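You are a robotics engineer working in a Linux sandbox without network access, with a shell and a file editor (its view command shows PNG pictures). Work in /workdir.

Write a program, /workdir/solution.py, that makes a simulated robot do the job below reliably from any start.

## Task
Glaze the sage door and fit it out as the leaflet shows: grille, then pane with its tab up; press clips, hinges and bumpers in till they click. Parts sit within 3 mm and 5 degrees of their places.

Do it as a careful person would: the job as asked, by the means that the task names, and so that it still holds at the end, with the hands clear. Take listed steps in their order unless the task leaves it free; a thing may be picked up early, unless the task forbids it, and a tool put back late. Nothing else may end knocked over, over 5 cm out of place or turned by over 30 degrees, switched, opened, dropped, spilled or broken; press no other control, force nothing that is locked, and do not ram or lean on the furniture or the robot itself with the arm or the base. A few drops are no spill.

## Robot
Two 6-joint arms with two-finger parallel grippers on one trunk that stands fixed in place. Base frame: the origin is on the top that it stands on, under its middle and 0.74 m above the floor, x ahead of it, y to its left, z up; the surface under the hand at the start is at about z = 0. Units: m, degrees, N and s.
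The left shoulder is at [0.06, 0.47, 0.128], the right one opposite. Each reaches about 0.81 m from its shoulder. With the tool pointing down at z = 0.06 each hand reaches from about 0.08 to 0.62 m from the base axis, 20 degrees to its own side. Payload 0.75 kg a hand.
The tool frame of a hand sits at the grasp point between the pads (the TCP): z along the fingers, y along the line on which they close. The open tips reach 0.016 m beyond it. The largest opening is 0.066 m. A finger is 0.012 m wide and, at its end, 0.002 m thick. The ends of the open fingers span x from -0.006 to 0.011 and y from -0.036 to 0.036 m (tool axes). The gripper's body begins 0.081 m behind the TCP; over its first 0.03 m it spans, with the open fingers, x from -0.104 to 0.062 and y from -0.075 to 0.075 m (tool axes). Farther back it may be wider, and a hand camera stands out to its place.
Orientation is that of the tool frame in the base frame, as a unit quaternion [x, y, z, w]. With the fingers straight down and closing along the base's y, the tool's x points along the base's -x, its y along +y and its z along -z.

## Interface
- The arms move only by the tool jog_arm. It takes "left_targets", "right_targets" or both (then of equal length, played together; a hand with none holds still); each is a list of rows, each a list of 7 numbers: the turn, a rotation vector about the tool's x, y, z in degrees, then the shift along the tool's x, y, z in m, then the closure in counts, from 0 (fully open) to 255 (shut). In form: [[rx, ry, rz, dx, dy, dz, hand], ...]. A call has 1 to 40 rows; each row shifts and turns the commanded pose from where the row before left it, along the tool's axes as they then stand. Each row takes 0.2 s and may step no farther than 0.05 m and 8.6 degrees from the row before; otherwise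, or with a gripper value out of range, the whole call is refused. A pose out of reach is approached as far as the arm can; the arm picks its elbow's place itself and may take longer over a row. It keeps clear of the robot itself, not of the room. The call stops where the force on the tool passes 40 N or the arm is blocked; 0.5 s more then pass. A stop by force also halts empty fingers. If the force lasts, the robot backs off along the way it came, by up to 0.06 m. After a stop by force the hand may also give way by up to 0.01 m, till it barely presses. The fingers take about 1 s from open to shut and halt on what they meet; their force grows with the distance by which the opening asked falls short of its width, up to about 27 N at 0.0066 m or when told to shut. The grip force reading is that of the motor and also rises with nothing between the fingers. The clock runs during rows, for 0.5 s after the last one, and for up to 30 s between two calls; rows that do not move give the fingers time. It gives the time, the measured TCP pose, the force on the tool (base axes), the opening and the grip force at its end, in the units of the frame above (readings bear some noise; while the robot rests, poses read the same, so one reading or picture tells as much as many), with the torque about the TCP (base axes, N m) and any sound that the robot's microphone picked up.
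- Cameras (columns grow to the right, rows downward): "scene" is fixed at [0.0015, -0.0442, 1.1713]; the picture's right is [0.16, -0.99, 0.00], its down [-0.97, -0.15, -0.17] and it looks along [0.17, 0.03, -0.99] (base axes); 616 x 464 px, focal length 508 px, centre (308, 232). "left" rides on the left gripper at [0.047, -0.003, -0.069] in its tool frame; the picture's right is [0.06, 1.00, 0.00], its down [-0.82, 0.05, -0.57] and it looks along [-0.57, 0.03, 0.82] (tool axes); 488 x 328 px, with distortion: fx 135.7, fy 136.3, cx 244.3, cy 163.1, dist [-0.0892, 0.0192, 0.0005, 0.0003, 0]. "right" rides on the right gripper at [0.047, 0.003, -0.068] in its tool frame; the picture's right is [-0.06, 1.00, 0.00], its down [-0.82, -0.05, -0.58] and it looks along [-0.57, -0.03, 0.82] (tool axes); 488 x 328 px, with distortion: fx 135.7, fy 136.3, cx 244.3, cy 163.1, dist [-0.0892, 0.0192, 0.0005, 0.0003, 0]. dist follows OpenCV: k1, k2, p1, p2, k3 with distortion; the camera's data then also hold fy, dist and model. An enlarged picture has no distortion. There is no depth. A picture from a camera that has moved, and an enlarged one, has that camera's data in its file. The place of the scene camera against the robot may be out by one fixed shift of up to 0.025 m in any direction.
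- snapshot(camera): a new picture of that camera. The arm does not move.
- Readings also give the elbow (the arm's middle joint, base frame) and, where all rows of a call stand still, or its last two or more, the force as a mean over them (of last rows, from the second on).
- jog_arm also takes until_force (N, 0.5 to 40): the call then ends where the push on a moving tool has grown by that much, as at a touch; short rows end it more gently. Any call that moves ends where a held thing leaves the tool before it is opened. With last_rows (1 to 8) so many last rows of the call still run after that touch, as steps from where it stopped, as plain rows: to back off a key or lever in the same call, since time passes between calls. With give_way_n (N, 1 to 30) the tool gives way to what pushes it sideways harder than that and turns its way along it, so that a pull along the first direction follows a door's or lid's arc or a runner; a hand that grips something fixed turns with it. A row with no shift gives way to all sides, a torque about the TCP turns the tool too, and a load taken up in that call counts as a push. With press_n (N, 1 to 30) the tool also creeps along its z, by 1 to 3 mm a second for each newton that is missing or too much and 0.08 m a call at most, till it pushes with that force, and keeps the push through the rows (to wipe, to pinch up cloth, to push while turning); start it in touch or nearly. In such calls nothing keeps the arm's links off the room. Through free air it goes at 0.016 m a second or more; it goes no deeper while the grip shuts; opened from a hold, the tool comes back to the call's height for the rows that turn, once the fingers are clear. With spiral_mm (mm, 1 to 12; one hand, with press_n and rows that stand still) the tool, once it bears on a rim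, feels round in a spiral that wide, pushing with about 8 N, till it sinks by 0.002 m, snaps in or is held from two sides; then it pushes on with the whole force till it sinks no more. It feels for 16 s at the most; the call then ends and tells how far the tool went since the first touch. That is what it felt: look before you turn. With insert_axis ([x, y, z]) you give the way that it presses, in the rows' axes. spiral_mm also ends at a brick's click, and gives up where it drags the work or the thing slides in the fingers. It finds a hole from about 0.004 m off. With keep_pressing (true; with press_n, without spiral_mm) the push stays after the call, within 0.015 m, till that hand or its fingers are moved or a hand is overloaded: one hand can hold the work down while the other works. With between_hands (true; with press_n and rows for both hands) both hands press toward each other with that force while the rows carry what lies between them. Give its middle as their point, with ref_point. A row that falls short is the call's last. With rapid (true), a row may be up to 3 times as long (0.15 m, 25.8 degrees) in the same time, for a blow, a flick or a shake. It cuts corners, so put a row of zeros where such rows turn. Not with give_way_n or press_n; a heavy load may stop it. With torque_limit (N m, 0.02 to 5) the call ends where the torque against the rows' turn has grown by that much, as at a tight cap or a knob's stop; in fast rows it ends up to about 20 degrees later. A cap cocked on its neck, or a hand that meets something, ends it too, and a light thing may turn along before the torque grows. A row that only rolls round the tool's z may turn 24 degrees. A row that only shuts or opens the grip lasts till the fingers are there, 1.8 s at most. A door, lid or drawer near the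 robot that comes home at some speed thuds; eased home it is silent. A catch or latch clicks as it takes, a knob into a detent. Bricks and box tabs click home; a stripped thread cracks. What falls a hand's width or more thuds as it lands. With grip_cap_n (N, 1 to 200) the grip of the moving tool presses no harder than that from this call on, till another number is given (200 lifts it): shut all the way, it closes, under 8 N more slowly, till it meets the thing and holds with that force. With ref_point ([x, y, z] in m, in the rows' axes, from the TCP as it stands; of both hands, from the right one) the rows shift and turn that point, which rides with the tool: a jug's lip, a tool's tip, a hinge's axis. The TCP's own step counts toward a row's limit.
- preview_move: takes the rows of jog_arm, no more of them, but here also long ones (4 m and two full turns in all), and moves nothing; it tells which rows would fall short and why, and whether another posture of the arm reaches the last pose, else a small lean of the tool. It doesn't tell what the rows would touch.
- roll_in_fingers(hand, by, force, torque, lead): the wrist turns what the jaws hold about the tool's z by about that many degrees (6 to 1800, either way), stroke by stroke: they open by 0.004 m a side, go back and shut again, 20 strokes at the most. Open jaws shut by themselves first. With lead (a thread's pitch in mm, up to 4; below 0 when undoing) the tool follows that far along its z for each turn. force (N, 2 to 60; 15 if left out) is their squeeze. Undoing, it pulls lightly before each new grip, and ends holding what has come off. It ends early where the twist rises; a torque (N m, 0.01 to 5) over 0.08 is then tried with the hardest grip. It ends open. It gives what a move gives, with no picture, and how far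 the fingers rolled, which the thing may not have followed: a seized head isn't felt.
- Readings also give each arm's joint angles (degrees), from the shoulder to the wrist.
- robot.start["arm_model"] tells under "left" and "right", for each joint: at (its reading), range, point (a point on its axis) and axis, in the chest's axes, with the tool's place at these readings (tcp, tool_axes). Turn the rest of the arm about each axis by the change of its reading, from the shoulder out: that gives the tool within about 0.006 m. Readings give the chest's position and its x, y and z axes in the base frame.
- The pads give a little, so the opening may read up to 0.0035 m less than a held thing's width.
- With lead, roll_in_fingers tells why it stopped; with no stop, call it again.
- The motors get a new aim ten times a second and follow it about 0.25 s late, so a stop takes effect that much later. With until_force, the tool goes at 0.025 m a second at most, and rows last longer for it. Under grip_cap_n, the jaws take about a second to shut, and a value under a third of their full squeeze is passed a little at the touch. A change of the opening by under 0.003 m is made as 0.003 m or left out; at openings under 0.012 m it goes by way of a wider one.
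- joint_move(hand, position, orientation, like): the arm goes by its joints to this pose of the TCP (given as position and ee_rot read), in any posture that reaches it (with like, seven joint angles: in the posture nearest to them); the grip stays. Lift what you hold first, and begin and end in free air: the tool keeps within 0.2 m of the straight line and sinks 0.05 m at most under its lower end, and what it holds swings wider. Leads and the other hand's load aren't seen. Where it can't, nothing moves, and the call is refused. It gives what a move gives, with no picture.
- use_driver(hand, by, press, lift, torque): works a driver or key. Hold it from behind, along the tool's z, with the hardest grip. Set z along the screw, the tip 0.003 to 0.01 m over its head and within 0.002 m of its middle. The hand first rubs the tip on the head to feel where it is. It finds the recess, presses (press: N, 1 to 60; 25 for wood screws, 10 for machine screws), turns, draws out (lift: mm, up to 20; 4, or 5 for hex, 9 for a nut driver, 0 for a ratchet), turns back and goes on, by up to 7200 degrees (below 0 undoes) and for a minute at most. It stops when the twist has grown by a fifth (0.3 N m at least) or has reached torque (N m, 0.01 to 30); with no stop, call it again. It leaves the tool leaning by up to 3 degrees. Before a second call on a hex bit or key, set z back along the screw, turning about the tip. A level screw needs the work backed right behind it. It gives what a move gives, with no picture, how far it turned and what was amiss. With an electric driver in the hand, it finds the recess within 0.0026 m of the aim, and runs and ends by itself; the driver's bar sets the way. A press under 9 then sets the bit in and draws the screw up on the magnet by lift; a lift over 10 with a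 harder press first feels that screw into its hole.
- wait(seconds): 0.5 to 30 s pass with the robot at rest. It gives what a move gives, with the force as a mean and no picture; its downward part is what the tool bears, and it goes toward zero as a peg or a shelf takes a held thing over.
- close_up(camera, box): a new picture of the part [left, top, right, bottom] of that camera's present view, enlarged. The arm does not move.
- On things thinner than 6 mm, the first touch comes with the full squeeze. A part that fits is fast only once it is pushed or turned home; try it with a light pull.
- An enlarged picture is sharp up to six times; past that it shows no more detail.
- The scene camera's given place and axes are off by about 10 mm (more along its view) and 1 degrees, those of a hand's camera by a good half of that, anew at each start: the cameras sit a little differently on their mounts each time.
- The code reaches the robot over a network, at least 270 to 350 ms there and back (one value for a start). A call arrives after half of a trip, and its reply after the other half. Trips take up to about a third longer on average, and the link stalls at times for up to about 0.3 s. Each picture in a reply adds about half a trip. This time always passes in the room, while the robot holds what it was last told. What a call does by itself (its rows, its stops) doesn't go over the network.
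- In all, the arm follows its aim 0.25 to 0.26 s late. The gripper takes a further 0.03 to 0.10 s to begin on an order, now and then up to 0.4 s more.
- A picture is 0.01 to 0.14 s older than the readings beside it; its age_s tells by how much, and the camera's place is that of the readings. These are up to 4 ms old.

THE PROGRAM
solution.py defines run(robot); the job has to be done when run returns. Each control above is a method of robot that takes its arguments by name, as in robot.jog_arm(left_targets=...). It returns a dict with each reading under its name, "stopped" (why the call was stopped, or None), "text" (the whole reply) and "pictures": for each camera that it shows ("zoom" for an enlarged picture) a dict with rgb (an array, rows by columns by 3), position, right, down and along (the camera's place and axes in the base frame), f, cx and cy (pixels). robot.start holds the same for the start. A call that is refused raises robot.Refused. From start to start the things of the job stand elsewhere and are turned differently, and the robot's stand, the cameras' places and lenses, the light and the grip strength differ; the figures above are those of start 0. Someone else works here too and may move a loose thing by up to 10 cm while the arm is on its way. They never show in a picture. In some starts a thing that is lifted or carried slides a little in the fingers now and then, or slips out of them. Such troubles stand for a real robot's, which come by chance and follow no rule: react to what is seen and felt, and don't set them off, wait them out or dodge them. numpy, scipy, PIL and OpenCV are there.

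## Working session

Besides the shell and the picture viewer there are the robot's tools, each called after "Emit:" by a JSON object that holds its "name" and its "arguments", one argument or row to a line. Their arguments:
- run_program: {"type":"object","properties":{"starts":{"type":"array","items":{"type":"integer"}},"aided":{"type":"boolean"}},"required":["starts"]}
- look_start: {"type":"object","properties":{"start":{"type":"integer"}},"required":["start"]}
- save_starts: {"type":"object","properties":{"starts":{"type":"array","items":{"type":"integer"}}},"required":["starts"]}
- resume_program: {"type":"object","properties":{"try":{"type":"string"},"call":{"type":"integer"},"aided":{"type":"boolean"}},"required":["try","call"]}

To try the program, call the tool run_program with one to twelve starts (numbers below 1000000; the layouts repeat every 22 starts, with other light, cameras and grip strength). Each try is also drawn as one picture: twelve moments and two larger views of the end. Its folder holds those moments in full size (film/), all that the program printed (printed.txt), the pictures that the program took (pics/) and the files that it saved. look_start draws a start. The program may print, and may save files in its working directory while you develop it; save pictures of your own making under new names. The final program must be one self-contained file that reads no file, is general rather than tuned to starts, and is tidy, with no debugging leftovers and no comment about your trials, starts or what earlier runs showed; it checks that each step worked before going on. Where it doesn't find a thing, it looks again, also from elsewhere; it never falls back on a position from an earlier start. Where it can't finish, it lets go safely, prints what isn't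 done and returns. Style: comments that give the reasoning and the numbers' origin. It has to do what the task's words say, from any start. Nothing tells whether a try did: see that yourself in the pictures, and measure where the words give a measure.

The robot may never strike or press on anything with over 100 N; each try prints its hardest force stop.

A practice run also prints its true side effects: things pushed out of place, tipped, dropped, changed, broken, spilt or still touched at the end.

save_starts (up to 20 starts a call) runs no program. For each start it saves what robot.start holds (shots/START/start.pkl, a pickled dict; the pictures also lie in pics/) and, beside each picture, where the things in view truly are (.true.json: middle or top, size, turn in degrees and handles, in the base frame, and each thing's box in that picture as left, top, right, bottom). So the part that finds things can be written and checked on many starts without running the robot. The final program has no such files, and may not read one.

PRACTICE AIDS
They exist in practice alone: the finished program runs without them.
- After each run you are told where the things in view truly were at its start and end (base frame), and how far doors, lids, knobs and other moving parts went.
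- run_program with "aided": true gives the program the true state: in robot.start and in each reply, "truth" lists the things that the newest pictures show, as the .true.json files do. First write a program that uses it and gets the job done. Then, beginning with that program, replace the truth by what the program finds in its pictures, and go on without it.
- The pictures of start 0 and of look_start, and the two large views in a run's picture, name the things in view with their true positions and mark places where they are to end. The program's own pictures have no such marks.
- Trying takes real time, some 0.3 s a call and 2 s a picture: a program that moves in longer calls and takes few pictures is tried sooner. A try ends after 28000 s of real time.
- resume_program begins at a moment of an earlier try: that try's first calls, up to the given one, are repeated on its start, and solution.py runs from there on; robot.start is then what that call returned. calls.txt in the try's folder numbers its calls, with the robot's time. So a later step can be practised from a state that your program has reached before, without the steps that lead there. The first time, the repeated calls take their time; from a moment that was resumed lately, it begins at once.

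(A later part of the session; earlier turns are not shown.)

```bash
cd /workdir && cat src/i_stock.py src/j_plan.py
```

```text
# ---------------------------------------------------------------- taking stock

# Spots to look at from high up. Each look takes in a square of 0.25 m; together, all the arms reach.
STATIONS = [np.array([x, y, 0.01]) for x in (0.10, 0.28, 0.46) for y in np.arange(-0.6, 0.7, 0.18)]


def fused(a, b):
    """The pose that best suits two fits from different postures, which agree to about 1 mm."""
    weights = [np.linalg.inv(4 * np.linalg.inv(fit.information + np.diag(1 / spread(20, 30) ** 2))
                             + np.diag(spread(0.7, 1) ** 2)) for fit in (a, b)]
    return stepped(a.T, np.linalg.solve(sum(weights), weights[1] @ step_between(a.T, b.T)))


class Stock(Cell):
    """The cell with what is known of the parts in it."""

    def __init__(self, robot):
        super().__init__(robot)
        self.seats, self.parts = seats(), []
        self.lost = np.zeros(3)         # where a search is to begin: mostly where a part last went missing
        self.strayed = set()            # the kinds of which a part has gone missing, so that it may have fallen
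        self.failures = []              # tool poses in which the fingers did not get a part, or not get it home

    def record(self, part, T):
        part.T = T
        if part not in self.parts:
            self.parts.append(part)
        self.room.put(part, T, part.kind.boxes)

    def forget(self, part):
        if part in self.parts:
            self.lost = np.r_[part.middle[:2], 0.02]
            self.strayed.add(part.kind)
            self.parts.remove(part)
            del self.room.boxes[part]

    def missing(self, kind):
        return sum(seat.kind is kind for seat in self.seats) - sum(part.kind is kind for part in self.parts)

    def failure_cost(self, hand):
        """High for a tool pose whose fingers come down as they did in a failure."""
        return sum(12 * np.exp(-(degrees_between(hand[:3, 1] * np.sign(hand[:3, 1] @ T[:3, 1]), T[:3, 1]) / 35) ** 2
                               - (degrees_between(hand[:3, 2], T[:3, 2]) / 50) ** 2
                               - (norm(apply(hand, TIP) - apply(T, TIP)) / 0.015) ** 2)
                   for T in self.failures if norm(T[:3, 3] - hand[:3, 3]) < 0.05)

    def over_door(self, spot, half=DOOR_HALF):
        return bool((abs(apply(inv(self.door), spot)[:2]) < half).all())

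    def arm_for(self, spot):
        """The nearer arm, with some preference for one that is out already."""
        return min(self.arms, key=lambda arm: norm(spot - arm.shoulder) - 0.06 * (not self.parked(arm)))

    def view_of(self, arm, kind, T, half=None):
        """A close picture of a part at about pose T."""
        middle = apply(T, kind.middle)
        view = arm.look(middle, half or max(0.025, 1.1 * kind.radius))
        if kind in FITTINGS:
            self.mask_door(view, middle[2] > DOOR_TOP - DOOR_THICK)
        return view

    def mask_door(self, view, raised):
        """For what lies on the door, marks the grille behind it; for what lies lower, masks the door."""
        glazed = self.seats[0].part
        if not raised:
            hide_door(view, self.door, [SLAB] if glazed else FRAME)
            view.glass = view.glass & False
        elif glazed:
            view.bars = GRILLE.mask(view, glazed.T, 2) > 0
            view.glass = (view.outline(GRILLE.points, glazed.T) > view.hidden) & ~view.bars

    def hide_parts(self, view, but=None):
        for part in self.parts:
            if part is not but and part.kind is not grille:
                view.hidden |= part.kind.shape.mask(view, part.T, 2)

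    def look_closely(self, kind, T, distance, swing, tilt):
        """A close picture of a part at about pose T by the nearer arm, or else by the other."""
        at = apply(T, kind.middle)
        for arm in sorted(self.arms, key=lambda arm: arm is not self.arm_for(at)):
            if self.look_from(arm, at, distance + 0.4 * kind.radius, heading(at - arm.shoulder) + swing, tilt):
                return self.view_of(arm, kind, T, max(0.035, 1.2 * kind.radius))
        return None

    def examine(self, part):
        """Looks closely from two sides, and records the part if it is there, or else forgets it.
        One that is expected at the spot needs less proof than a new one."""
        kind, T = part.kind, part.T
        good = kind.good * (0.7 if part in self.parts else 1)
        if kind in GLAZING:             # the table reaches 0.2 m beyond the glazing, and the wall is beyond that
            self.room.fence_walls(T[1, 3] + 0.17)
        views, fits = [], []
        for how, reach in (((0.09, 0, 0), 0.015), ((0.06, 80, 15), 0.008)):
            view = self.look_closely(kind, T, *how)
            if view is None:
                return self.forget(part)
            fit = identify(view, kind, kind in self.strayed, apply(T, kind.middle), reach)
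            say('  examine', kind.name, view.arm.robot.n, fit.merit, fit.share, P6(fit.T)); keep(view, kind.name + '_ex', T=fit.T)   #dev
            if not views and fit.merit < 0.55 * kind.good:
                return self.forget(part)
            views, fits, T = views + [view], fits + [fit], fit.T
        # Each look's answer is put to the other look.
        pairs = [(fit, improve([view], kind, fit.T, 3, 5, 2)) for fit, view in zip(fits, views[::-1])]
        a, b = max(pairs, key=lambda pair: pair[0].merit + pair[1].merit)
        T = fused(a, b)
        say('  examined', kind.name, [(round(p.merit, 2), round(q.merit, 2)) for p, q in pairs], P6(T))   #dev
        if (a.merit + b.merit) / 2 < good or not self.plausible(kind, apply(T, kind.middle), part):
            return self.forget(part)
        self.record(part, T)
        return True

    def plausible(self, kind, spot, but=None):
        """Whether a part that isn't yet known could be at this spot. Larger parts have bits and
        shadows that look like smaller ones."""
        rivals = [part for part in self.parts if part is not but and part.kind.radius >= kind.radius
                  and (part.kind in FITTINGS) == (kind in FITTINGS)]
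        return (self.room.gap(spot, only=["pole", "arms' feet", "leaflet"]) > 0.002
                and self.room.gap(spot, only=rivals) > 0.003)

    def scan(self, at, kinds, swing=0, tilt=-5, distance=0.27):
        """Fits to all that looks like these kinds round a spot, on the table or on the door."""
        arm = self.arm_for(at)
        if not self.look_from(arm, at, distance, heading(at - arm.shoulder) + swing, tilt):
            return []
        view, found = arm.look(at, 0.125 + 0.03 * (kinds[0] in GLAZING)), []
        self.hide_parts(view)
        for raised in (True, False) if self.over_door(at, np.add(DOOR_HALF, 0.12)) else (False,):
            self.mask_door(view, raised)
            keep(view, 'scan', at=at) if raised or not self.over_door(at, np.add(DOOR_HALF, 0.12)) else 0   #dev
            for kind in kinds:
                def wanted(spot):
                    return self.plausible(kind, spot) and (self.over_door(spot) if raised else self.room.gap(spot, only=["door"]) > 0.002)
                centre = np.r_[at[:2], kind.level + raised * (0.03 if kind in GLAZING else 0.044)]
                fallen = kind in self.strayed and norm(at - self.lost) < 0.2
                found += [(kind, fit) for fit in sightings(view, kind, fallen, centre, 0.14, wanted)]
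        say('scan', arm.robot.n, at, [(k.name, round(f.merit, 2), *(f.T[:3, 3] * 1e3).round().astype(int).tolist()) for k, f in found if f.merit > .3])   #dev
        return found

    def follow_up(self, leads, least):
        """Examines the leads that have this share of a good merit, hinges first as they have
        bits that look like the smaller parts. Returns the others."""
        for kind, fit in sorted(leads, key=lambda lead: -lead[1].merit - 0.2 * (lead[0] is hinge)):
            if fit.merit >= least * kind.good and self.missing(kind) and self.plausible(kind, apply(fit.T, kind.middle)):
                self.examine(Part(kind, fit.T))
        return [(kind, fit) for kind, fit in leads if fit.merit < least * kind.good]

    def find(self, kinds, near):
        """Searches outward from a spot till all parts of these kinds are known."""
        if not any(map(self.missing, kinds)):
            return
        stations = sorted([near] + [at for at in STATIONS if self.room.gap(at, only=["arms' feet"]) > -0.03],
                          key=lambda at: norm(at - near))
        walls = [(apply(self.door, (x, y, -0.03)), heading((x, y, 0))) for x in (-0.05, 0.05) for y in (-0.08, 0.08)]
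        for reach, swing in ((0.48, 0), (0.48, 110), (2, -70), (2, 180)):
            leads = []
            looks = [(at, swing) for at in stations if norm(at - near) < reach]
            looks += [(at, yaw - heading(at - self.arm_for(at).shoulder), 15, 0.12) for at, yaw in walls if not self.seats[0].part]
            for at, *how in looks:
                wanted = [kind for kind in kinds if self.missing(kind)]
                if not wanted:
                    return
                leads += self.follow_up(self.scan(at, wanted, *how), 1.0)
            self.follow_up(leads, 0.65)
        for kind in kinds:
            if self.missing(kind):
                raise DeadEnd(f"a {kind.name} is nowhere to be seen")


# ---------------------------------------------------------------- planning
# A part that lies the wrong way up, or out of reach of the arm that serves its seat, is put down
# on the door on its way and taken afresh. Costs rise by about 1 for each thing that makes a hold
# somewhat less sure.

RELAY_COST = 4.0
OVER_CLUTTER = 0.036                    # the pegs and blocks of the fittings' board are 28 mm high
STILE_SPOTS = [(-0.097, y, 0.0) for y in (-0.095, 0.075)]
PANE_SPOTS = [(x, y, -0.001) for x in (-0.035, 0.035) for y in (-0.076, 0.076)]


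class Hold:
    """An arm with a grip on a part at pose T."""

    def __init__(self, cost, arm, grip, T):
        self.cost, self.arm, self.grip, self.T = cost, arm, grip, T


def stretch_cost(q, tilt):
    """As the elbow straightens, friction leaves the tool's place ever less sure, the more so if it leans."""
    elbow = np.degrees(q[2])
    return (max(0, 50 - elbow) / 10) ** 2 + ramp(elbow, 65, 45) * (tilt / 25) ** 2


def leg(here, there):
    """The cost of the best pair of holds with the same arm and grip, and that pair."""
    pairs = [(here[key].cost + there[key].cost, here[key], there[key]) for key in here if key in there]
    return min(pairs, key=lambda pair: pair[0], default=(np.inf, None, None))


class Planner:
    """Chooses how to take a part on its next leg."""

    def __init__(self, cell, part):
        self.cell, self.part, self.kind = cell, part, part.kind
        self.start = self.holds(part.T, self.kind.grips)
        if min((hold.cost for hold in self.start.values()), default=np.inf) > 2.5:
            self.start.update(self.makeshift_holds())

    def room_cost(self, hand, grip, floor):
        """What the nearness of other things adds to a hold's cost."""
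        body, fingers = apply(hand, BODY), apply(hand, finger_shape(grip.opening))
        low = fingers[:, 2].min()
        if body[:, 2].min() < OVER_CLUTTER or (self.kind in FITTINGS and low < floor + 0.0002):
            return np.inf
        fingers[:, 2] = np.maximum(fingers[:, 2], low + 0.003)      # what it lies on is not in the way
        body, fingers = (1000 * self.cell.room.gap(points, [self.part]) for points in (body, fingers))
        return np.inf if body < 5 or fingers < 0.5 else max(0, 14 - body) / 5 + max(0, 3 - fingers)

    def reach_cost(self, arm, hand):
        """What the nearness of a joint's limit adds, there, on the approach and overhead."""
        q = arm.joints_for(hand)
        if arm.margin(q) < 0:
            return np.inf
        to_read = inv(arm.deviation(q)[0])
        margin = min(arm.margin(arm.joints_for(to_read @ T))
                     for T in (hand, hand @ shift(0, 0, -0.04), shift(0, 0, 0.03) @ hand))
        if margin < 2:
            return np.inf
        return max(0, 12 - margin) / 5 + stretch_cost(arm.joints_for(to_read @ hand), degrees_between(hand[:3, 2], -Z))

    def holds(self, T, grips, spin=True):
        """The best hold on the part at pose T for each arm and each of these grips."""
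        T = self.kind.at_rest(T)
        floor, found = self.kind.lowest(T), {}
        spun = np.array([T @ turn(Z, degrees) for degrees in range(0, 360, self.kind.symmetry if spin else 360)])
        for grip in grips:
            hands = spun @ grip.pose
            tilts = np.degrees(np.arccos(np.clip(-hands[:, 2, 2], -1, 1)))
            rolls = np.degrees(np.arcsin(np.clip(abs(hands[:, 2, 1]), 0, 1)))
            for k in np.flatnonzero((tilts < 72) & (rolls < 32)):
                cost = grip.cost + (tilts[k] / 40) ** 2 + (rolls[k] / 12) ** 2
                cost += self.cell.failure_cost(hands[k])
                room = None
                for arm in self.cell.arms:
                    best = found[arm, grip].cost if (arm, grip) in found else np.inf
                    total = cost + self.reach_cost(arm, hands[k]) if cost < best else np.inf
                    if total < best:
                        room = self.room_cost(hands[k], grip, floor) if room is None else room
                        if total + room < best:
                            found[arm, grip] = Hold(total + room, arm, grip, spun[k])
        return found

    def makeshift_holds(self):
        """Each arm's best holds at any angle, for a part that is hemmed in or hardly in reach.
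        How it then sits in the fingers is unsure, so these only take it to a better place."""
        T, grips = self.kind.at_rest(self.part.T), []
        for (point, play), yaw, tilt, side in itertools.product(self.kind.handles, range(0, 360, 15),
                                                                range(-60, 61, 10), (-1, 0, 1)):
            over = inv(T) @ shift(apply(T, point)) @ turn(Z, yaw)
            if self.kind.round:         # by its sides or by its ends, in the fingers' middle or near their edge
                hand = over @ reaching((0, 0, 0), tilt, 0.0035) @ shift(0.003 * side, 0, 0)
                skew = 45 - abs(degrees_between(abs(hand[:3, 1]), Z) - 45)
            else:                       # a hinge's arm, only by its sides, level or askew
                hand = over @ turn(X, 20 * side) @ reaching((0, 0, 0), tilt, 0.0035)
                skew = degrees_between(abs(hand[:3, 1]), Y)
            if self.kind.round or skew < 32:
                grips.append(Grip(hand, 0, play, 1.5 + abs(side) / 2 + (skew / 20) ** 2))
        holds = sorted(self.holds(T, grips, spin=False).values(), key=lambda hold: hold.cost)
        return {(arm, hold.grip): hold for arm in self.cell.arms for hold in [h for h in holds if h.arm is arm][:3]}

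    def relays(self, spots, roll=0):
        """Poses in which the part can be put down at these spots of the door. On the narrow stile
        it lies crosswise, so that it can only roll along it."""
        poses = []
        for spot in spots:
            for pitch in self.kind.relays:
                for yaw in [0] if pitch == 0 else (0, 180) if spot in STILE_SPOTS else range(0, 360, 45):
                    T = turn(Z, yaw) @ turn(Y, pitch) @ turn(X, roll) @ shift(-self.kind.middle)
                    poses.append(self.cell.door @ shift(spot) @ shift(0, 0, -self.kind.lowest(T)) @ T)
        others = [part for part in self.cell.parts if part is not self.part and part.kind in FITTINGS]
        return [T for T in poses if self.cell.room.gap(apply(T, self.kind.body.points), only=others) > 0.012
                and norm(apply(T, self.kind.middle) - self.part.middle) > 0.01 * (degrees_between(T[:3, 2], self.part.T[:3, 2]) < 20)]

    def aside(self):
        """The holds that take the part onto the stile."""
        grips = {grip for _, grip in self.start}
        legs = [leg(self.start, self.holds(T, grips)) for T in self.relays(STILE_SPOTS)]
        return min(legs, key=lambda item: item[0], default=leg({}, {}))

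    def righting(self):
        """The holds that roll a tumbled hinge back as far as the hand can. By its shape it has no
        rest between upright and lying on its side, so it may be let go short of upright."""
        start, best = self.holds(self.part.T, WING_GRIPS), leg({}, {})
        for roll in range(-100, 101, 25):
            if abs(roll) < degrees_between(self.part.T[:3, 2], Z) - 25:
                for T in self.relays(PANE_SPOTS, roll):
                    cost, *pair = leg(start, self.holds(T, {grip for _, grip in start}))
                    best = min(best, (cost + abs(roll) / 15, *pair), key=lambda item: item[0])
        return best

    def toward(self, T):
        """The first leg of the best way to the seat at T, and whether it ends there."""
        goal, makeshift = self.holds(T, self.kind.grips), [grip for _, grip in self.start if grip.makeshift]
        best = (*leg(self.start, goal), True)
        if self.start and best[0] > RELAY_COST + 1:
            poses = self.relays(PANE_SPOTS + STILE_SPOTS * self.kind.round)
            relays = [self.holds(R, self.kind.grips) for R in poses]
            direct = [leg(relay, goal)[0] for relay in relays]
            for R, relay, rest in zip(poses, relays, direct):
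                rest = min(rest, *[leg(relay, other)[0] + RELAY_COST + more for other, more in zip(relays, direct)])
                cost, *pair = leg(self.start, {**relay, **self.holds(R, makeshift)})
                best = min(best, (cost + RELAY_COST + rest, *pair, False), key=lambda item: item[0])
        if self.kind is hinge and best[0] > 3 * RELAY_COST:
            cost, *pair = self.righting()
            best = min(best, (cost + 2.5 * RELAY_COST, *pair, False), key=lambda item: item[0])
        return best
```

```bash
cd /workdir && cat src/k_hands.py src/l_job.py
```

```text
# ---------------------------------------------------------------- handling a part

def likeliest(misses):
    """Where to try next for a hole that is expected at the origin, give or take 0.9 mm, and
    takes a stem from about 0.7 mm off, after these misses. Moves scatter by 0.5 mm."""
    grid = np.mgrid[-20:21, -20:21].transpose(1, 2, 0) * 0.0002
    chance = np.exp(-0.5 * (grid ** 2).sum(2) / 0.0009 ** 2)
    for miss in misses:
        chance *= 1 - 0.95 * np.exp(-(np.linalg.norm(grid - miss, axis=2) / 0.0007) ** 4)
    chance = cv2.GaussianBlur(chance, (0, 0), 3)
    return np.r_[grid[np.unravel_index(chance.argmax(), chance.shape)], 0]


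class Carry:
    """One leg of a part's way: an arm picks it up, and puts it down or into its seat."""

    def __init__(self, cell, part, hold):
        self.cell, self.part, self.kind = cell, part, part.kind
        self.arm, self.grip, self.T = hold.arm, hold.grip, hold.T
        self.held = None                # the part's pose in the tool frame
        self.missed = False             # whether a try at the seat has failed
        self.over = False

    def approach(self):
        """Brings the open fingers round the part, looking at it on the way."""
        arm, kind, grip = self.cell.use(self.arm), self.kind, self.grip
        arm.grip(grip.opening, now=False)
        arm.travel(arm.backed(self.T @ grip.pose, 0.07))
        for mm, degrees, back in ((4, 4, 0.03), (1.5, 2, 0.012)):
            view = self.cell.view_of(arm, kind, self.T)
            # One view shows a hinge's pitch worse than the two views in which it was found.
            fit = improve([view], kind, self.T, mm, 0.1 if kind is hinge else degrees)
            say('  approach', arm.robot.n, fit.merit, fit.share, D6(self.T, fit.T)); keep(view, kind.name + '_ap', T=fit.T)   #dev
            if fit.merit < 0.55 * kind.good or fit.share < 0.35:
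                raise Trouble(f"the {kind.name} isn't where it was")
            self.T = kind.at_rest(fit.T, like=self.T)
            arm.move(arm.backed(self.T @ grip.pose, back), 0.012)
        if not self.close_in(self.T @ grip.pose):
            self.cell.failures.append(self.T @ grip.pose)
            raise Trouble(f"something keeps the fingers from the {kind.name}")

    def close_in(self, hand):
        """Goes the last centimetre in short steps, so that an unseen thing is met gently."""
        arm = self.arm
        for way in (arm.backed(hand, 0.005), hand, hand, hand):
            arm.move(up(0.003) @ way, 0.003, touching=True)
            high = apply(arm.pose, TIP)[2] - apply(way, TIP)[2] - 0.003
            if high > 0.002 and arm.force[2] > 6:
                say('  blocked', arm.robot.n, D6(hand, arm.pose), arm.force)   #dev
                return False
            if way is hand:
                high, miss = arm.lower(hand), norm(apply(hand, TIP) - apply(arm.pose, TIP))
                say('  round it', arm.robot.n, D6(hand, arm.pose), arm.force)   #dev
                if miss < 0.002 or high > 0.005:
                    break
        return miss < 0.003

    def gripping(self):
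        """Whether the opening suits the grip. The pads give, so it reads up to 3.5 mm short."""
        return self.arm.width > 0.002 if self.grip.makeshift else -0.004 < self.arm.width - self.grip.width < 0.002

    def pick(self):
        arm, kind, grip = self.arm, self.kind, self.grip
        self.approach()
        arm.grip(0)
        say('  gripped', arm.robot.n, arm.width * 1e3, D6(self.T @ grip.pose, arm.pose))   #dev
        if not self.gripping():
            self.cell.failures.append(self.T @ grip.pose)
            raise Trouble(f"the fingers closed to {1000 * arm.width:.0f} mm on the {kind.name}")
        # The fingers centre the part and square it to themselves.
        x = step_between(self.T, arm.pose @ inv(grip.pose))
        self.held = inv(stepped(np.eye(4), x * [1, 0, 1, 0, 1, 0] * (not grip.makeshift)) @ grip.pose)
        arm.load = apply(self.held, kind.body.points[::5])
        self.cell.room.boxes[self.part] = []
        start = arm.pose
        if kind in FITTINGS and self.cell.room.gap(apply(up(0.012) @ start, arm.load), only=["door"]) < 0:
            start = shift(unit(start[:3, 2] * [-1, -1, 0]) * 0.02 + 0.002 * Z) @ start      # out from under the door
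            arm.move(start, 0.005, touching=True)
        if arm.move(up(0.03) @ start, 0.008, touching=True):
            raise Trouble(f"the {kind.name} didn't come up with the hand")
        arm.doubt += 3 * (kind in GLAZING)              # their weight takes the arm down by some 5 mm
        self.look_at_hold()

    def look_at_hold(self, doubtful=True):
        """Finds how the part sits in the fingers. It can slide and turn between their faces, and
        a round one can be caught some degrees askew.

        A round part counts as unturned unless that fits clearly worse. Seen end on, its turn
        hardly shows, so that takes more proof. A poor fit may come from a background of the
        part's own colour; it is passed over unless the hold is in doubt."""
        arm, kind = self.arm, self.kind
        if not self.gripping() or not len(arm.load):
            raise Trouble(f"the {kind.name} has slipped")
        if self.grip.makeshift:
            return
        T = arm.pose @ self.held
        view = arm.look(apply(T, kind.middle), max(0.02, 0.9 * kind.radius))
        sight, pivot = unit(view.camera[:3, 3] - T[:3, 3]), shift(apply(inv(self.held), TIP - 0.003 * Z))

        def best(pitches, degrees):
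            fits = []
            for pitch, slide in itertools.product(pitches, (0, -0.003, 0.003, -0.006, 0.006)):
                start = shift(slide * unit(cross(T[:3, 1], sight))) @ T @ pivot @ turn(Y, pitch) @ inv(pivot)
                fit = refine([view], kind, start, (3, 0.5, 3), degrees)
                fits.append((fit.share - 0.003 * abs(pitch) - 8 * abs(slide), fit))
            return max(fits, key=lambda item: item[0])[1]
        fit = best(range(-18, 19, 6), (4, 4, 0.5)) if kind.round else best(range(-18, 19, 3), (0.5, 4, 0.5))
        say('  in hand', arm.robot.n, fit.merit, fit.share, D6(T, fit.T), 'w', arm.width * 1e3); keep(view, kind.name + '_ih', T=fit.T, prior=T)   #dev
        if fit.share < (0.55 if kind.round else 0.45):
            if doubtful:
                raise Trouble(f"the {kind.name} isn't in the fingers as it was")
            return
        if kind.round:
            end_on = abs(sight @ T[:3, 2]) > 0.7 and not self.missed
            for degrees, proof in (((4, 0.01, 0.01), 0.3 if end_on else 0.15), (0.01, 0.15)):
                plainer = best([0], degrees)
                say('    unturned', plainer.merit, plainer.share, D6(T, plainer.T))   #dev
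                fit = plainer if plainer.share > fit.share - proof else fit
        self.held = inv(arm.pose) @ fit.T
        arm.load = apply(self.held, kind.body.points[::5])

    def release(self):
        """Opens the fingers and draws them back."""
        arm = self.arm
        if self.held is not None:
            self.cell.record(self.part, arm.pose @ self.held)
        arm.grip(self.grip.opening)
        self.held, self.over, arm.load = None, True, arm.load[:0]
        arm.move(arm.backed(arm.pose, 0.04), 0.008, touching=True)
        arm.doubt += 3 * (self.kind in GLAZING)

    def put_down(self, T):
        arm = self.arm
        arm.travel(up(0.02) @ T @ inv(self.held))
        self.look_at_hold(doubtful=False)
        arm.move(up(0.006) @ T @ inv(self.held), 0.008)
        arm.lower(up(-0.001) @ T @ inv(self.held))
        say('  put', arm.robot.n, D6(T, arm.pose @ self.held))   #dev
        self.release()

    def locate(self, T):
        """The seat at T as this arm sees it from here. The door has some play in its jig, and
        with the arm stretched out the calibration can be 3 mm off."""
        arm, cell, kind = self.arm, self.cell, self.kind
        views = [arm.look(box=(64, 0, 424, 242))]
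        if kind in FITTINGS:
            views.append(arm.look(T[:3, 3], 0.8 * kind.radius))
        for view in views:
            cell.hide_parts(view, self.part)
            view.hidden |= kind.shape.mask(view, arm.pose @ self.held, 3)
        seat, prior = inv(cell.door) @ T, spread((2, 2, 0.7), (0.2, 0.2, 0.4))

        def whole(start):
            rough = fit_edges(views[:1], door_face, start, prior, (4, 3, 2), expected=cell.door)
            return fit_edges(views, door_face, rough.T, prior, (4, 3, 2, 1.5, 1), expected=cell.door)
        fit = best_near(whole, cell.door)
        door = fit.T if fit.share > 0.5 else cell.door
        say('  door', arm.robot.n, fit.share, fit.count, ((fit.T @ seat)[:3, 3] - T[:3, 3]) * 1e3)   #dev
        if kind in FITTINGS:            # the seat's own holes, enlarged, count for more than the rest
            rims = DOOR_FACE[np.linalg.norm(DOOR_FACE[:, :3] - seat[:3, 3], axis=1) < (0.004 if kind.round else 0.032)]
            holes = best_near(lambda start: fit_edges(views[1:], lambda eye: rims, start, spread((1, 1, 0.01), 0.001), (8, 5, 3, 2, 1.5)), door)
            if holes.share > 0.6 and holes.count > 7:
                door = holes.T
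            say('  hole', holes.share, holes.count, ((door @ seat)[:3, 3] - T[:3, 3]) * 1e3); keep(views[1], 'door', T=holes.T, prior=cell.door, seat=seat, wide=(views[0].raw, views[0].f, views[0].centre, views[0].hidden))   #dev
        return door @ seat

    def height(self, T):
        return float((self.arm.pose @ self.held)[2, 3] - T[2, 3])

    def aside(self, hand, hole):
        """The hand drawn aside till its camera sees the hole over the top of the load."""
        def elevation(points):
            return np.arctan2(*(apply(inv(self.arm.mount()), points) * [1, -1, 1]).T[1:])
        best = hand
        for distance in np.arange(0.02, 0.041, 0.005):
            moved = shift(unit(hand[:3, 0] * [-1, -1, 0]) * distance) @ hand
            if self.arm.margin(self.arm.aim(moved)) < 0:
                break
            best = moved
            if elevation(apply(inv(moved), hole)) > elevation(self.arm.load).max() + 0.07:
                break
        return best

    def line_up(self, T):
        """Brings the part over the mouth of its seat. Returns the seat as seen from near there."""
        arm, kind = self.arm, self.kind
        hand = up(kind.entry + 0.02) @ T @ inv(self.held)
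        arm.travel(self.aside(hand, T[:3, 3]) if kind in FITTINGS else hand)
        self.look_at_hold(doubtful=self.missed or kind in GLAZING)
        T = self.locate(T)
        arm.move(up(kind.entry + 0.008) @ T @ inv(self.held), 0.008)
        arm.move(up(kind.entry + 0.004) @ T @ inv(self.held), 0.004)
        say('  lined up', arm.robot.n, D6(T, arm.pose @ self.held))   #dev
        return T

    def peck(self, T):
        """Lowers a fitting lightly into its hole. If it lands on the rim, it is lifted and tried a
        little aside: dragging it would turn it in the fingers."""
        arm, entry, misses = self.arm, self.kind.entry, []
        for attempt in range(7):
            aim = likeliest(misses)
            hand = shift(aim) @ T @ inv(self.held)
            if attempt:
                arm.follow(arm.line_to(up(0.005) @ arm.pose, 0.003) + [arm.aim(up(entry + 0.004) @ hand)] * 2, touching=True)
            arm.lower(up(entry - 0.0035) @ hand)
            end = apply(arm.pose @ self.held, -entry * Z) - T[:3, 3]
            say('  peck', arm.robot.n, end * 1e3, D6(T, arm.pose @ self.held)[3:], arm.force, arm.heard)   #dev
            if end[2] < -0.0015 and arm.force[2] < 4.5:
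                # The catch stops it about 2 mm short of home.
                arm.lower(up(-self.height(T)) @ arm.pose)
                say('  down', arm.robot.n, D6(T, arm.pose @ self.held), arm.force)   #dev
                return self.height(T) < 0.0045 and norm(step_between(T, arm.pose @ self.held)[:2]) < 0.002
            if end[2] < 0.0015:         # a leaning hand gives way, and slides the stem from where it was aimed
                misses += list(np.linspace(end, aim, 1 + int(norm((end - aim)[:2]) / 0.0009))[:, :2])
        return False

    def lay_in(self, T):
        """Lowers the grille or the pane into the rebate, and feels round if an edge lands on the rim."""
        self.arm.lower(up(-0.002) @ T @ inv(self.held), 0.003)
        say('  laid', self.arm.robot.n, D6(T, self.arm.pose @ self.held))   #dev
        if self.height(T) > 0.0015:
            self.arm.feel_round()
            say('  felt', self.arm.robot.n, D6(T, self.arm.pose @ self.held))   #dev
        return self.height(T) < 0.0015

    def insert(self, T):
        arm = self.arm
        for _ in range(2):
            seen, arm.heard = self.line_up(T), ""
            if self.peck(seen) if self.kind in FITTINGS else self.lay_in(seen):
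                say('  in', arm.robot.n, D6(seen, arm.pose @ self.held))   #dev
                self.part.clicked = "snap" in arm.heard
                return self.release()
            if not self.missed and len(arm.load) and self.kind in FITTINGS:
                self.cell.failures.append(T @ self.grip.pose)
            self.missed = True
            arm.move(up(0.015) @ arm.pose, 0.005, touching=True)
        raise Trouble(f"the {self.kind.name} doesn't go into its place")

    def break_off(self):
        """Takes a part that is still held back to where it came from, and gets the hand clear."""
        arm, hand = self.arm, self.T @ self.grip.pose
        if self.held is not None and (not len(arm.load) or (arm.width < 0.002 and self.kind is not pane)):
            self.cell.record(self.part, arm.pose @ self.held)
            self.cell.forget(self.part)
            self.held = None
        if self.held is not None:
            arm.travel(up(0.02) @ hand)
            arm.move(up(0.008) @ hand, 0.004, touching=True)
            arm.lower(hand, 0.003)
        self.release()


# ---------------------------------------------------------------- the job

class Job(Stock):

    def carry(self, part, start, end, into_seat):
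        """Takes a part along one leg. Returns whether that went as planned."""
        carry = Carry(self, part, start)
        say('LEG', part.kind.name, start.arm.side, start.arm.robot.n, 'costs', start.cost, end.cost, P6(start.T), 'tilts', [round(degrees_between((h.T @ h.grip.pose)[:3, 2], -Z)) for h in (start, end)], 'w', start.grip.width, 'to', P6(end.T), into_seat)   #dev
        try:
            carry.pick()
            (carry.insert if into_seat else carry.put_down)(end.T)
            return True
        except Trouble as trouble:
            print(f"Trying again, as {trouble}.")
            say('TROUBLE', start.arm.robot.n, trouble)   #dev
            self.persist(f"putting the {part.kind.name} back", carry.break_off, until=lambda: carry.over)
            return False

    def shut_in(self):
        """The fittings that lie inside the frame, where the grille would shut them in."""
        return [part for part in self.parts if part.kind in FITTINGS and self.over_door(part.middle) and part.middle[2] < DOOR_TOP]

    def clear_opening(self):
        """Finds the fittings, and moves one that is inside the frame onto it."""
        self.find(FITTINGS, self.lost)
        for part in self.shut_in()[:1]:
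            cost, start, end = Planner(self, part).aside()
            if cost < np.inf:
                self.carry(part, start, end, False)
            if part in self.parts:
                self.examine(part)

    def sits(self, part, T):
        """Whether a part, as last seen, lies in the seat at T, or stands in it ready to be pressed."""
        x, kind = step_between(T, part.T), part.kind
        facing = abs(wrapped(np.radians(heading((inv(T) @ part.T)[:3, 0])) * 360 / kind.symmetry)) * kind.symmetry / 360
        say('  sits?', kind.name, D6(T, part.T), np.degrees(facing))   #dev
        return (norm(x[:2]) < 0.0025 and part.T[2, 3] - T[2, 3] < (0.0018 if kind in GLAZING else kind.entry - 0.001)
                and degrees_between(part.T[:3, 2], Z) < 10 and (kind.round or facing < np.radians(3)))

    def pressing_pose(self, top, part):
        """An arm and its pose with the shut fingertips on this spot, as upright as they can be there."""
        fingers, options = finger_shape(0)[60:], []
        for arm in self.arms:
            for yaw in range(0, 360, 15):
                for tilt in range(-30, 31, 5):
                    # Leaning fingertips bear with their lower edge, so that goes over the stem.
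                    hand = hand_pose(top, yaw, tilt) @ shift(-0.0045 * np.sign(tilt), 0, 0)
                    q = arm.joints_for(up(0.03) @ hand)
                    if arm.margin(q) > 5 and self.room.gap(apply(hand, np.vstack([fingers, BODY])), [part]) > 0.008:
                        slant = tilt * (1.3 - 0.3 * abs(np.cos(np.radians(yaw - heading(top - arm.shoulder)))))
                        options.append((abs(slant) + max(0, 20 - arm.margin(q)) + 4 * stretch_cost(q, 0) + 6 * self.parked(arm)
                                        + np.degrees(norm(step_between(arm.pose, hand)[3:])) / 60
                                        + self.failure_cost(hand), arm, hand))
        if not options:
            raise OutOfReach(f"no arm can press on the {part.kind.name}")
        return min(options, key=lambda option: option[0])[1:]

    def press_home(self, part, T):
        """Presses a fitting that stands in the seat at T till it clicks."""
        kind = part.kind
        top = (0.001, 0, kind.body.points[:, 2].max())
        arm, hand = self.pressing_pose(apply(T, top), part)
        self.use(arm).grip(0, now=False)
        arm.travel(up(0.035) @ hand)
        view = self.view_of(arm, kind, part.T)
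        fit = improve([view], kind, part.T, 2, 2)
        say('  before press', arm.side, arm.robot.n, degrees_between(hand[:3, 2], -Z), fit.merit, D6(part.T, fit.T)); keep(view, kind.name + '_bp', T=fit.T)   #dev
        if fit.merit < 0.6 * kind.good:
            return False
        hand = shift(apply(part.T, top) - apply(T, top)) @ hand
        arm.move(up(0.006) @ hand, 0.008)
        arm.heard = ""
        arm.lower(up(-0.002) @ hand)
        clicked = arm.push((24, 30, 35), "snap")
        if not clicked:
            self.failures.append(hand)
        arm.move(up(0.03) @ hand, 0.008, touching=True)
        return clicked

    def advance(self, seat):
        """Takes the next step toward having a part fast in this seat."""
        kind, T = seat.kind, self.door @ seat.T
        self.find([kind], self.lost)
        free = [part for part in self.parts if part.kind is kind and not part.seat]
        part = next((part for part in free if self.sits(part, T)), None)
        if part is None:
            plans = [(*Planner(self, part).toward(T), part) for part in free]
            cost, start, end, last, part = min(plans, key=lambda plan: plan[0])
            if cost == np.inf:
                for other in [other for other in self.parts if not other.seat]:      # itself, or what seems to hem it in
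                    if any(norm(other.middle - part.middle) < 0.06 for part in free):
                        self.examine(other)
                raise Trouble(f"no hand can take a {kind.name} as it lies")
            if self.carry(part, start, end, last) and last and kind in FITTINGS:
                return                  # it is looked at before it is pressed
        elif kind in GLAZING or part.clicked or self.press_home(part, T):
            seat.part, part.seat = part, seat
            return self.record(part, T)
        if part in self.parts:
            self.examine(part)

    def work(self):
        if not self.calibration.sightings:   #dev
            self.set_up(); save_state(self)   #dev
        # The glazing lies on the left and the fittings on the right.
        self.persist("looking for the glazing", self.find, GLAZING, np.array([0.35, 0.42, 0.01]))
        self.lost = np.array([0.3, -0.25, 0.01])
        self.persist("clearing the opening", self.clear_opening,
                     until=lambda: not any(map(self.missing, FITTINGS)) and not self.shut_in())
        for seat in self.seats:
            say('SEAT', seat.kind.name, seat.T[:2, 3] * 1e3); save_state(self)   #dev
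            self.persist(f"fitting a {seat.kind.name}", self.advance, seat, until=lambda: seat.part)

    def stand_clear(self, arm):
        """Sets down whatever the arm still holds right where it is, and parks the arm."""
        if len(arm.load):
            T = arm.pose
            while self.room.gap(apply(T, arm.shape())) > 0.001:
                T = up(-0.001) @ T
            arm.move(T, 0.004, touching=True, until_force=10)
            arm.grip(arm.width + 0.012)
            arm.load = arm.load[:0]
        self.park(arm)


def run(robot):
    job = Job(robot)
    try:
        job.set_up()
        job.work()
    except (DeadEnd, robot.Refused) as reason:
        print(f"Stopped, as {reason}.")
    finally:
        for arm in job.arms:
            with contextlib.suppress(DeadEnd, robot.Refused):
                job.persist("standing clear", job.stand_clear, arm)
        left = [seat.kind.name for seat in job.seats if not seat.part]
        print("Not in place: " + ", ".join(left) + "." if left else "All parts are in place.")
```

```bash
cd /workdir && cp -r src tmp/src_before_tidy && cat tmp/ed.py && grep -n "on_level" -r --include=*.py . | grep -v "^./tmp/src_before\|^./runs\|lib.py\|solution.py" | head; cat dev.py expr.py
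```

```text
def sub(p,a,b,cnt=1):
    p='/workdir/'+p; s=open(p).read(); assert a in s,(p,a); open(p,'w').write(s.replace(a,b) if cnt==0 else s.replace(a,b,cnt))
def between(p,a,b,new):
    p='/workdir/'+p; s=open(p).read(); i=s.index(a); j=s.index(b,i) if b else len(s); open(p,'w').write(s[:i]+new+s[j:])
./src/b_fit.py:22:    def on_level(self, pixel, z):
./tmp/sol_032.py:140:    def on_level(self, pixel, z):
./tmp/src_035/b_fit.py:22:    def on_level(self, pixel, z):
./tmp/src_032/b_fit.py:22:    def on_level(self, pixel, z):
# ---- development helpers (never part of the final program)
import pickle, time, traceback
LOG = open('log.txt', 'w')
def say(*a):
    def f(x):
        if isinstance(x, np.ndarray): return np.array2string(x, precision=2, suppress_small=True, max_line_width=250)
        if isinstance(x, float): return '%.3f' % x
        return str(x)
    LOG.write(' '.join(f(x) for x in a) + '\n'); LOG.flush()
class Spy:
    def __init__(s, robot): s.r = robot; s.start = robot.start; s.Refused = robot.Refused; s.n = 0; s.cap = 2600; s.last = robot.start; s.calls = open('mycalls.txt', 'w'); s.truth = {}
    def __getattr__(s, name):
        def call(**k):
            r = getattr(s.r, name)(**k); s.n += 1
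            if name != 'close_up': s.last = r
            if r.get('time', 0) > s.cap: s.cap += 300; raise TimeoutError('dev cap')
            if 'truth' in r: s.truth = r['truth']
            opts = {a: (len(b) if a.endswith('targets') else b) for a, b in k.items()}
            side = 'left' if 'left_targets' in k else 'right'
            extra = {a: b for a, b in r.items() if a not in s.start and a not in ('truth',)}
            if 'lick' in r.get('text','') or r.get('stopped') or 'press_n' in k: extra['text'] = [l for l in r['text'].splitlines() if not l.startswith(('left_','right_','chest','time'))]
            s.calls.write(f"{s.n} {name} {opts} " + (f"t={r.get('time')} p={r.get(side+'_position')} F={r.get(side+'_ft_force')} w={r.get(side+'_width')} g={r.get(side+'_grasp_force')} stop={r.get('stopped')} {extra}" if name != 'close_up' else '') + '\n'); s.calls.flush()
            return r
        return call
def keep(view, tag, **extra):
    d = dict(rgb=view.raw, f=view.f, centre=view.centre, camera=view.camera, hidden=view.hidden.copy(), width=view.width, side=view.arm.side, mount=view.arm.mount(), n=view.arm.robot.n, truth=view.arm.robot.truth, gains=np.median(view.arm.balances,axis=0), bars=view.bars, glass=view.glass, **extra)
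    pickle.dump(d, open('v%03d_%s.pkl' % (view.arm.robot.n, tag), 'wb'))
_sight = Cell.sight_door
def _sight2(s, view, rough=False):
    f = fit_door(view, s.door, rough); e = step_between(s.door, f.T)
    say('door', view.arm.side, view.arm.robot.n, 'share', f.share, f.count, 'mm', e[:3] * 1e3, 'deg', np.degrees(e[3:]))
    return _sight(s, view, rough)
Cell.sight_door = _sight2
def P6(T): return np.r_[T[:3,3]*1e3, heading(T[:3,0]), degrees_between(T[:3,2],Z), heading(T[:3,2])].round(1)
def D6(A,B): x=step_between(A,B); return np.r_[x[:3]*1e3,np.degrees(x[3:])]
def save_state(cell, name=None):
    n=cell.left.robot.n; name=name or 'state%d.pkl'%n; say('saved',name)
    pickle.dump(dict(parts=[(p.kind.name,p.T,p.seat and cell.seats.index(p.seat)) for p in getattr(cell,'parts',[])],leaflet=cell.room.boxes['leaflet'],door=cell.door, n=cell.left.robot.n, start={k: v for k, v in cell.left.robot.start.items() if k != 'pictures'},
        arms=[{k: v for k, v in vars(a).items() if k not in ('robot', 'room')} for a in cell.arms],
        sightings=[(cell.arms.index(s[0]),) + s[1:] for s in cell.calibration.sightings]), open(name, 'wb'))
def load_state(robot, name):
    S = pickle.load(open(name, 'rb')); robot.start = S['start']; cell = globals().get('Job', Stock)(robot)
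    for a, d in zip(cell.arms, S['arms']): vars(a).update(d)
    cell.calibration.door = S['door']; cell.calibration.sightings = [(cell.arms[s[0]],) + s[1:] for s in S['sightings']]; cell.fence_door()
    if 'leaflet' in S: cell.room.boxes['leaflet']=S['leaflet']
    else: cell.fence_leaflet(cell.door @ shift(JIG_HALF[0] + 0.016, -0.04, -DOOR_TOP), 0.31)
    robot.n = S['n']
    for k,T,i in S.get('parts',[]):
        p=Part(globals()[k],T); cell.record(p,T)
        if i is not None: p.seat=cell.seats[i]; p.seat.part=p
    return cell
RESUME = None
def run(robot):
    robot = Spy(robot); t0 = time.process_time()
    job = load_state(robot, RESUME) if RESUME else Job(robot)
    try:
        job.work()
    except Exception:
        say(traceback.format_exc()); print(traceback.format_exc()[-300:])
    try:
        for arm in job.arms: job.park(arm)
    except Exception:
        say(traceback.format_exc())
    left = [seat.kind.name for seat in job.seats if not seat.part]
    print("Not in place: " + ", ".join(left) if left else "All parts are in place.", robot.n, 'calls', round(time.process_time() - t0), 's cpu')
```

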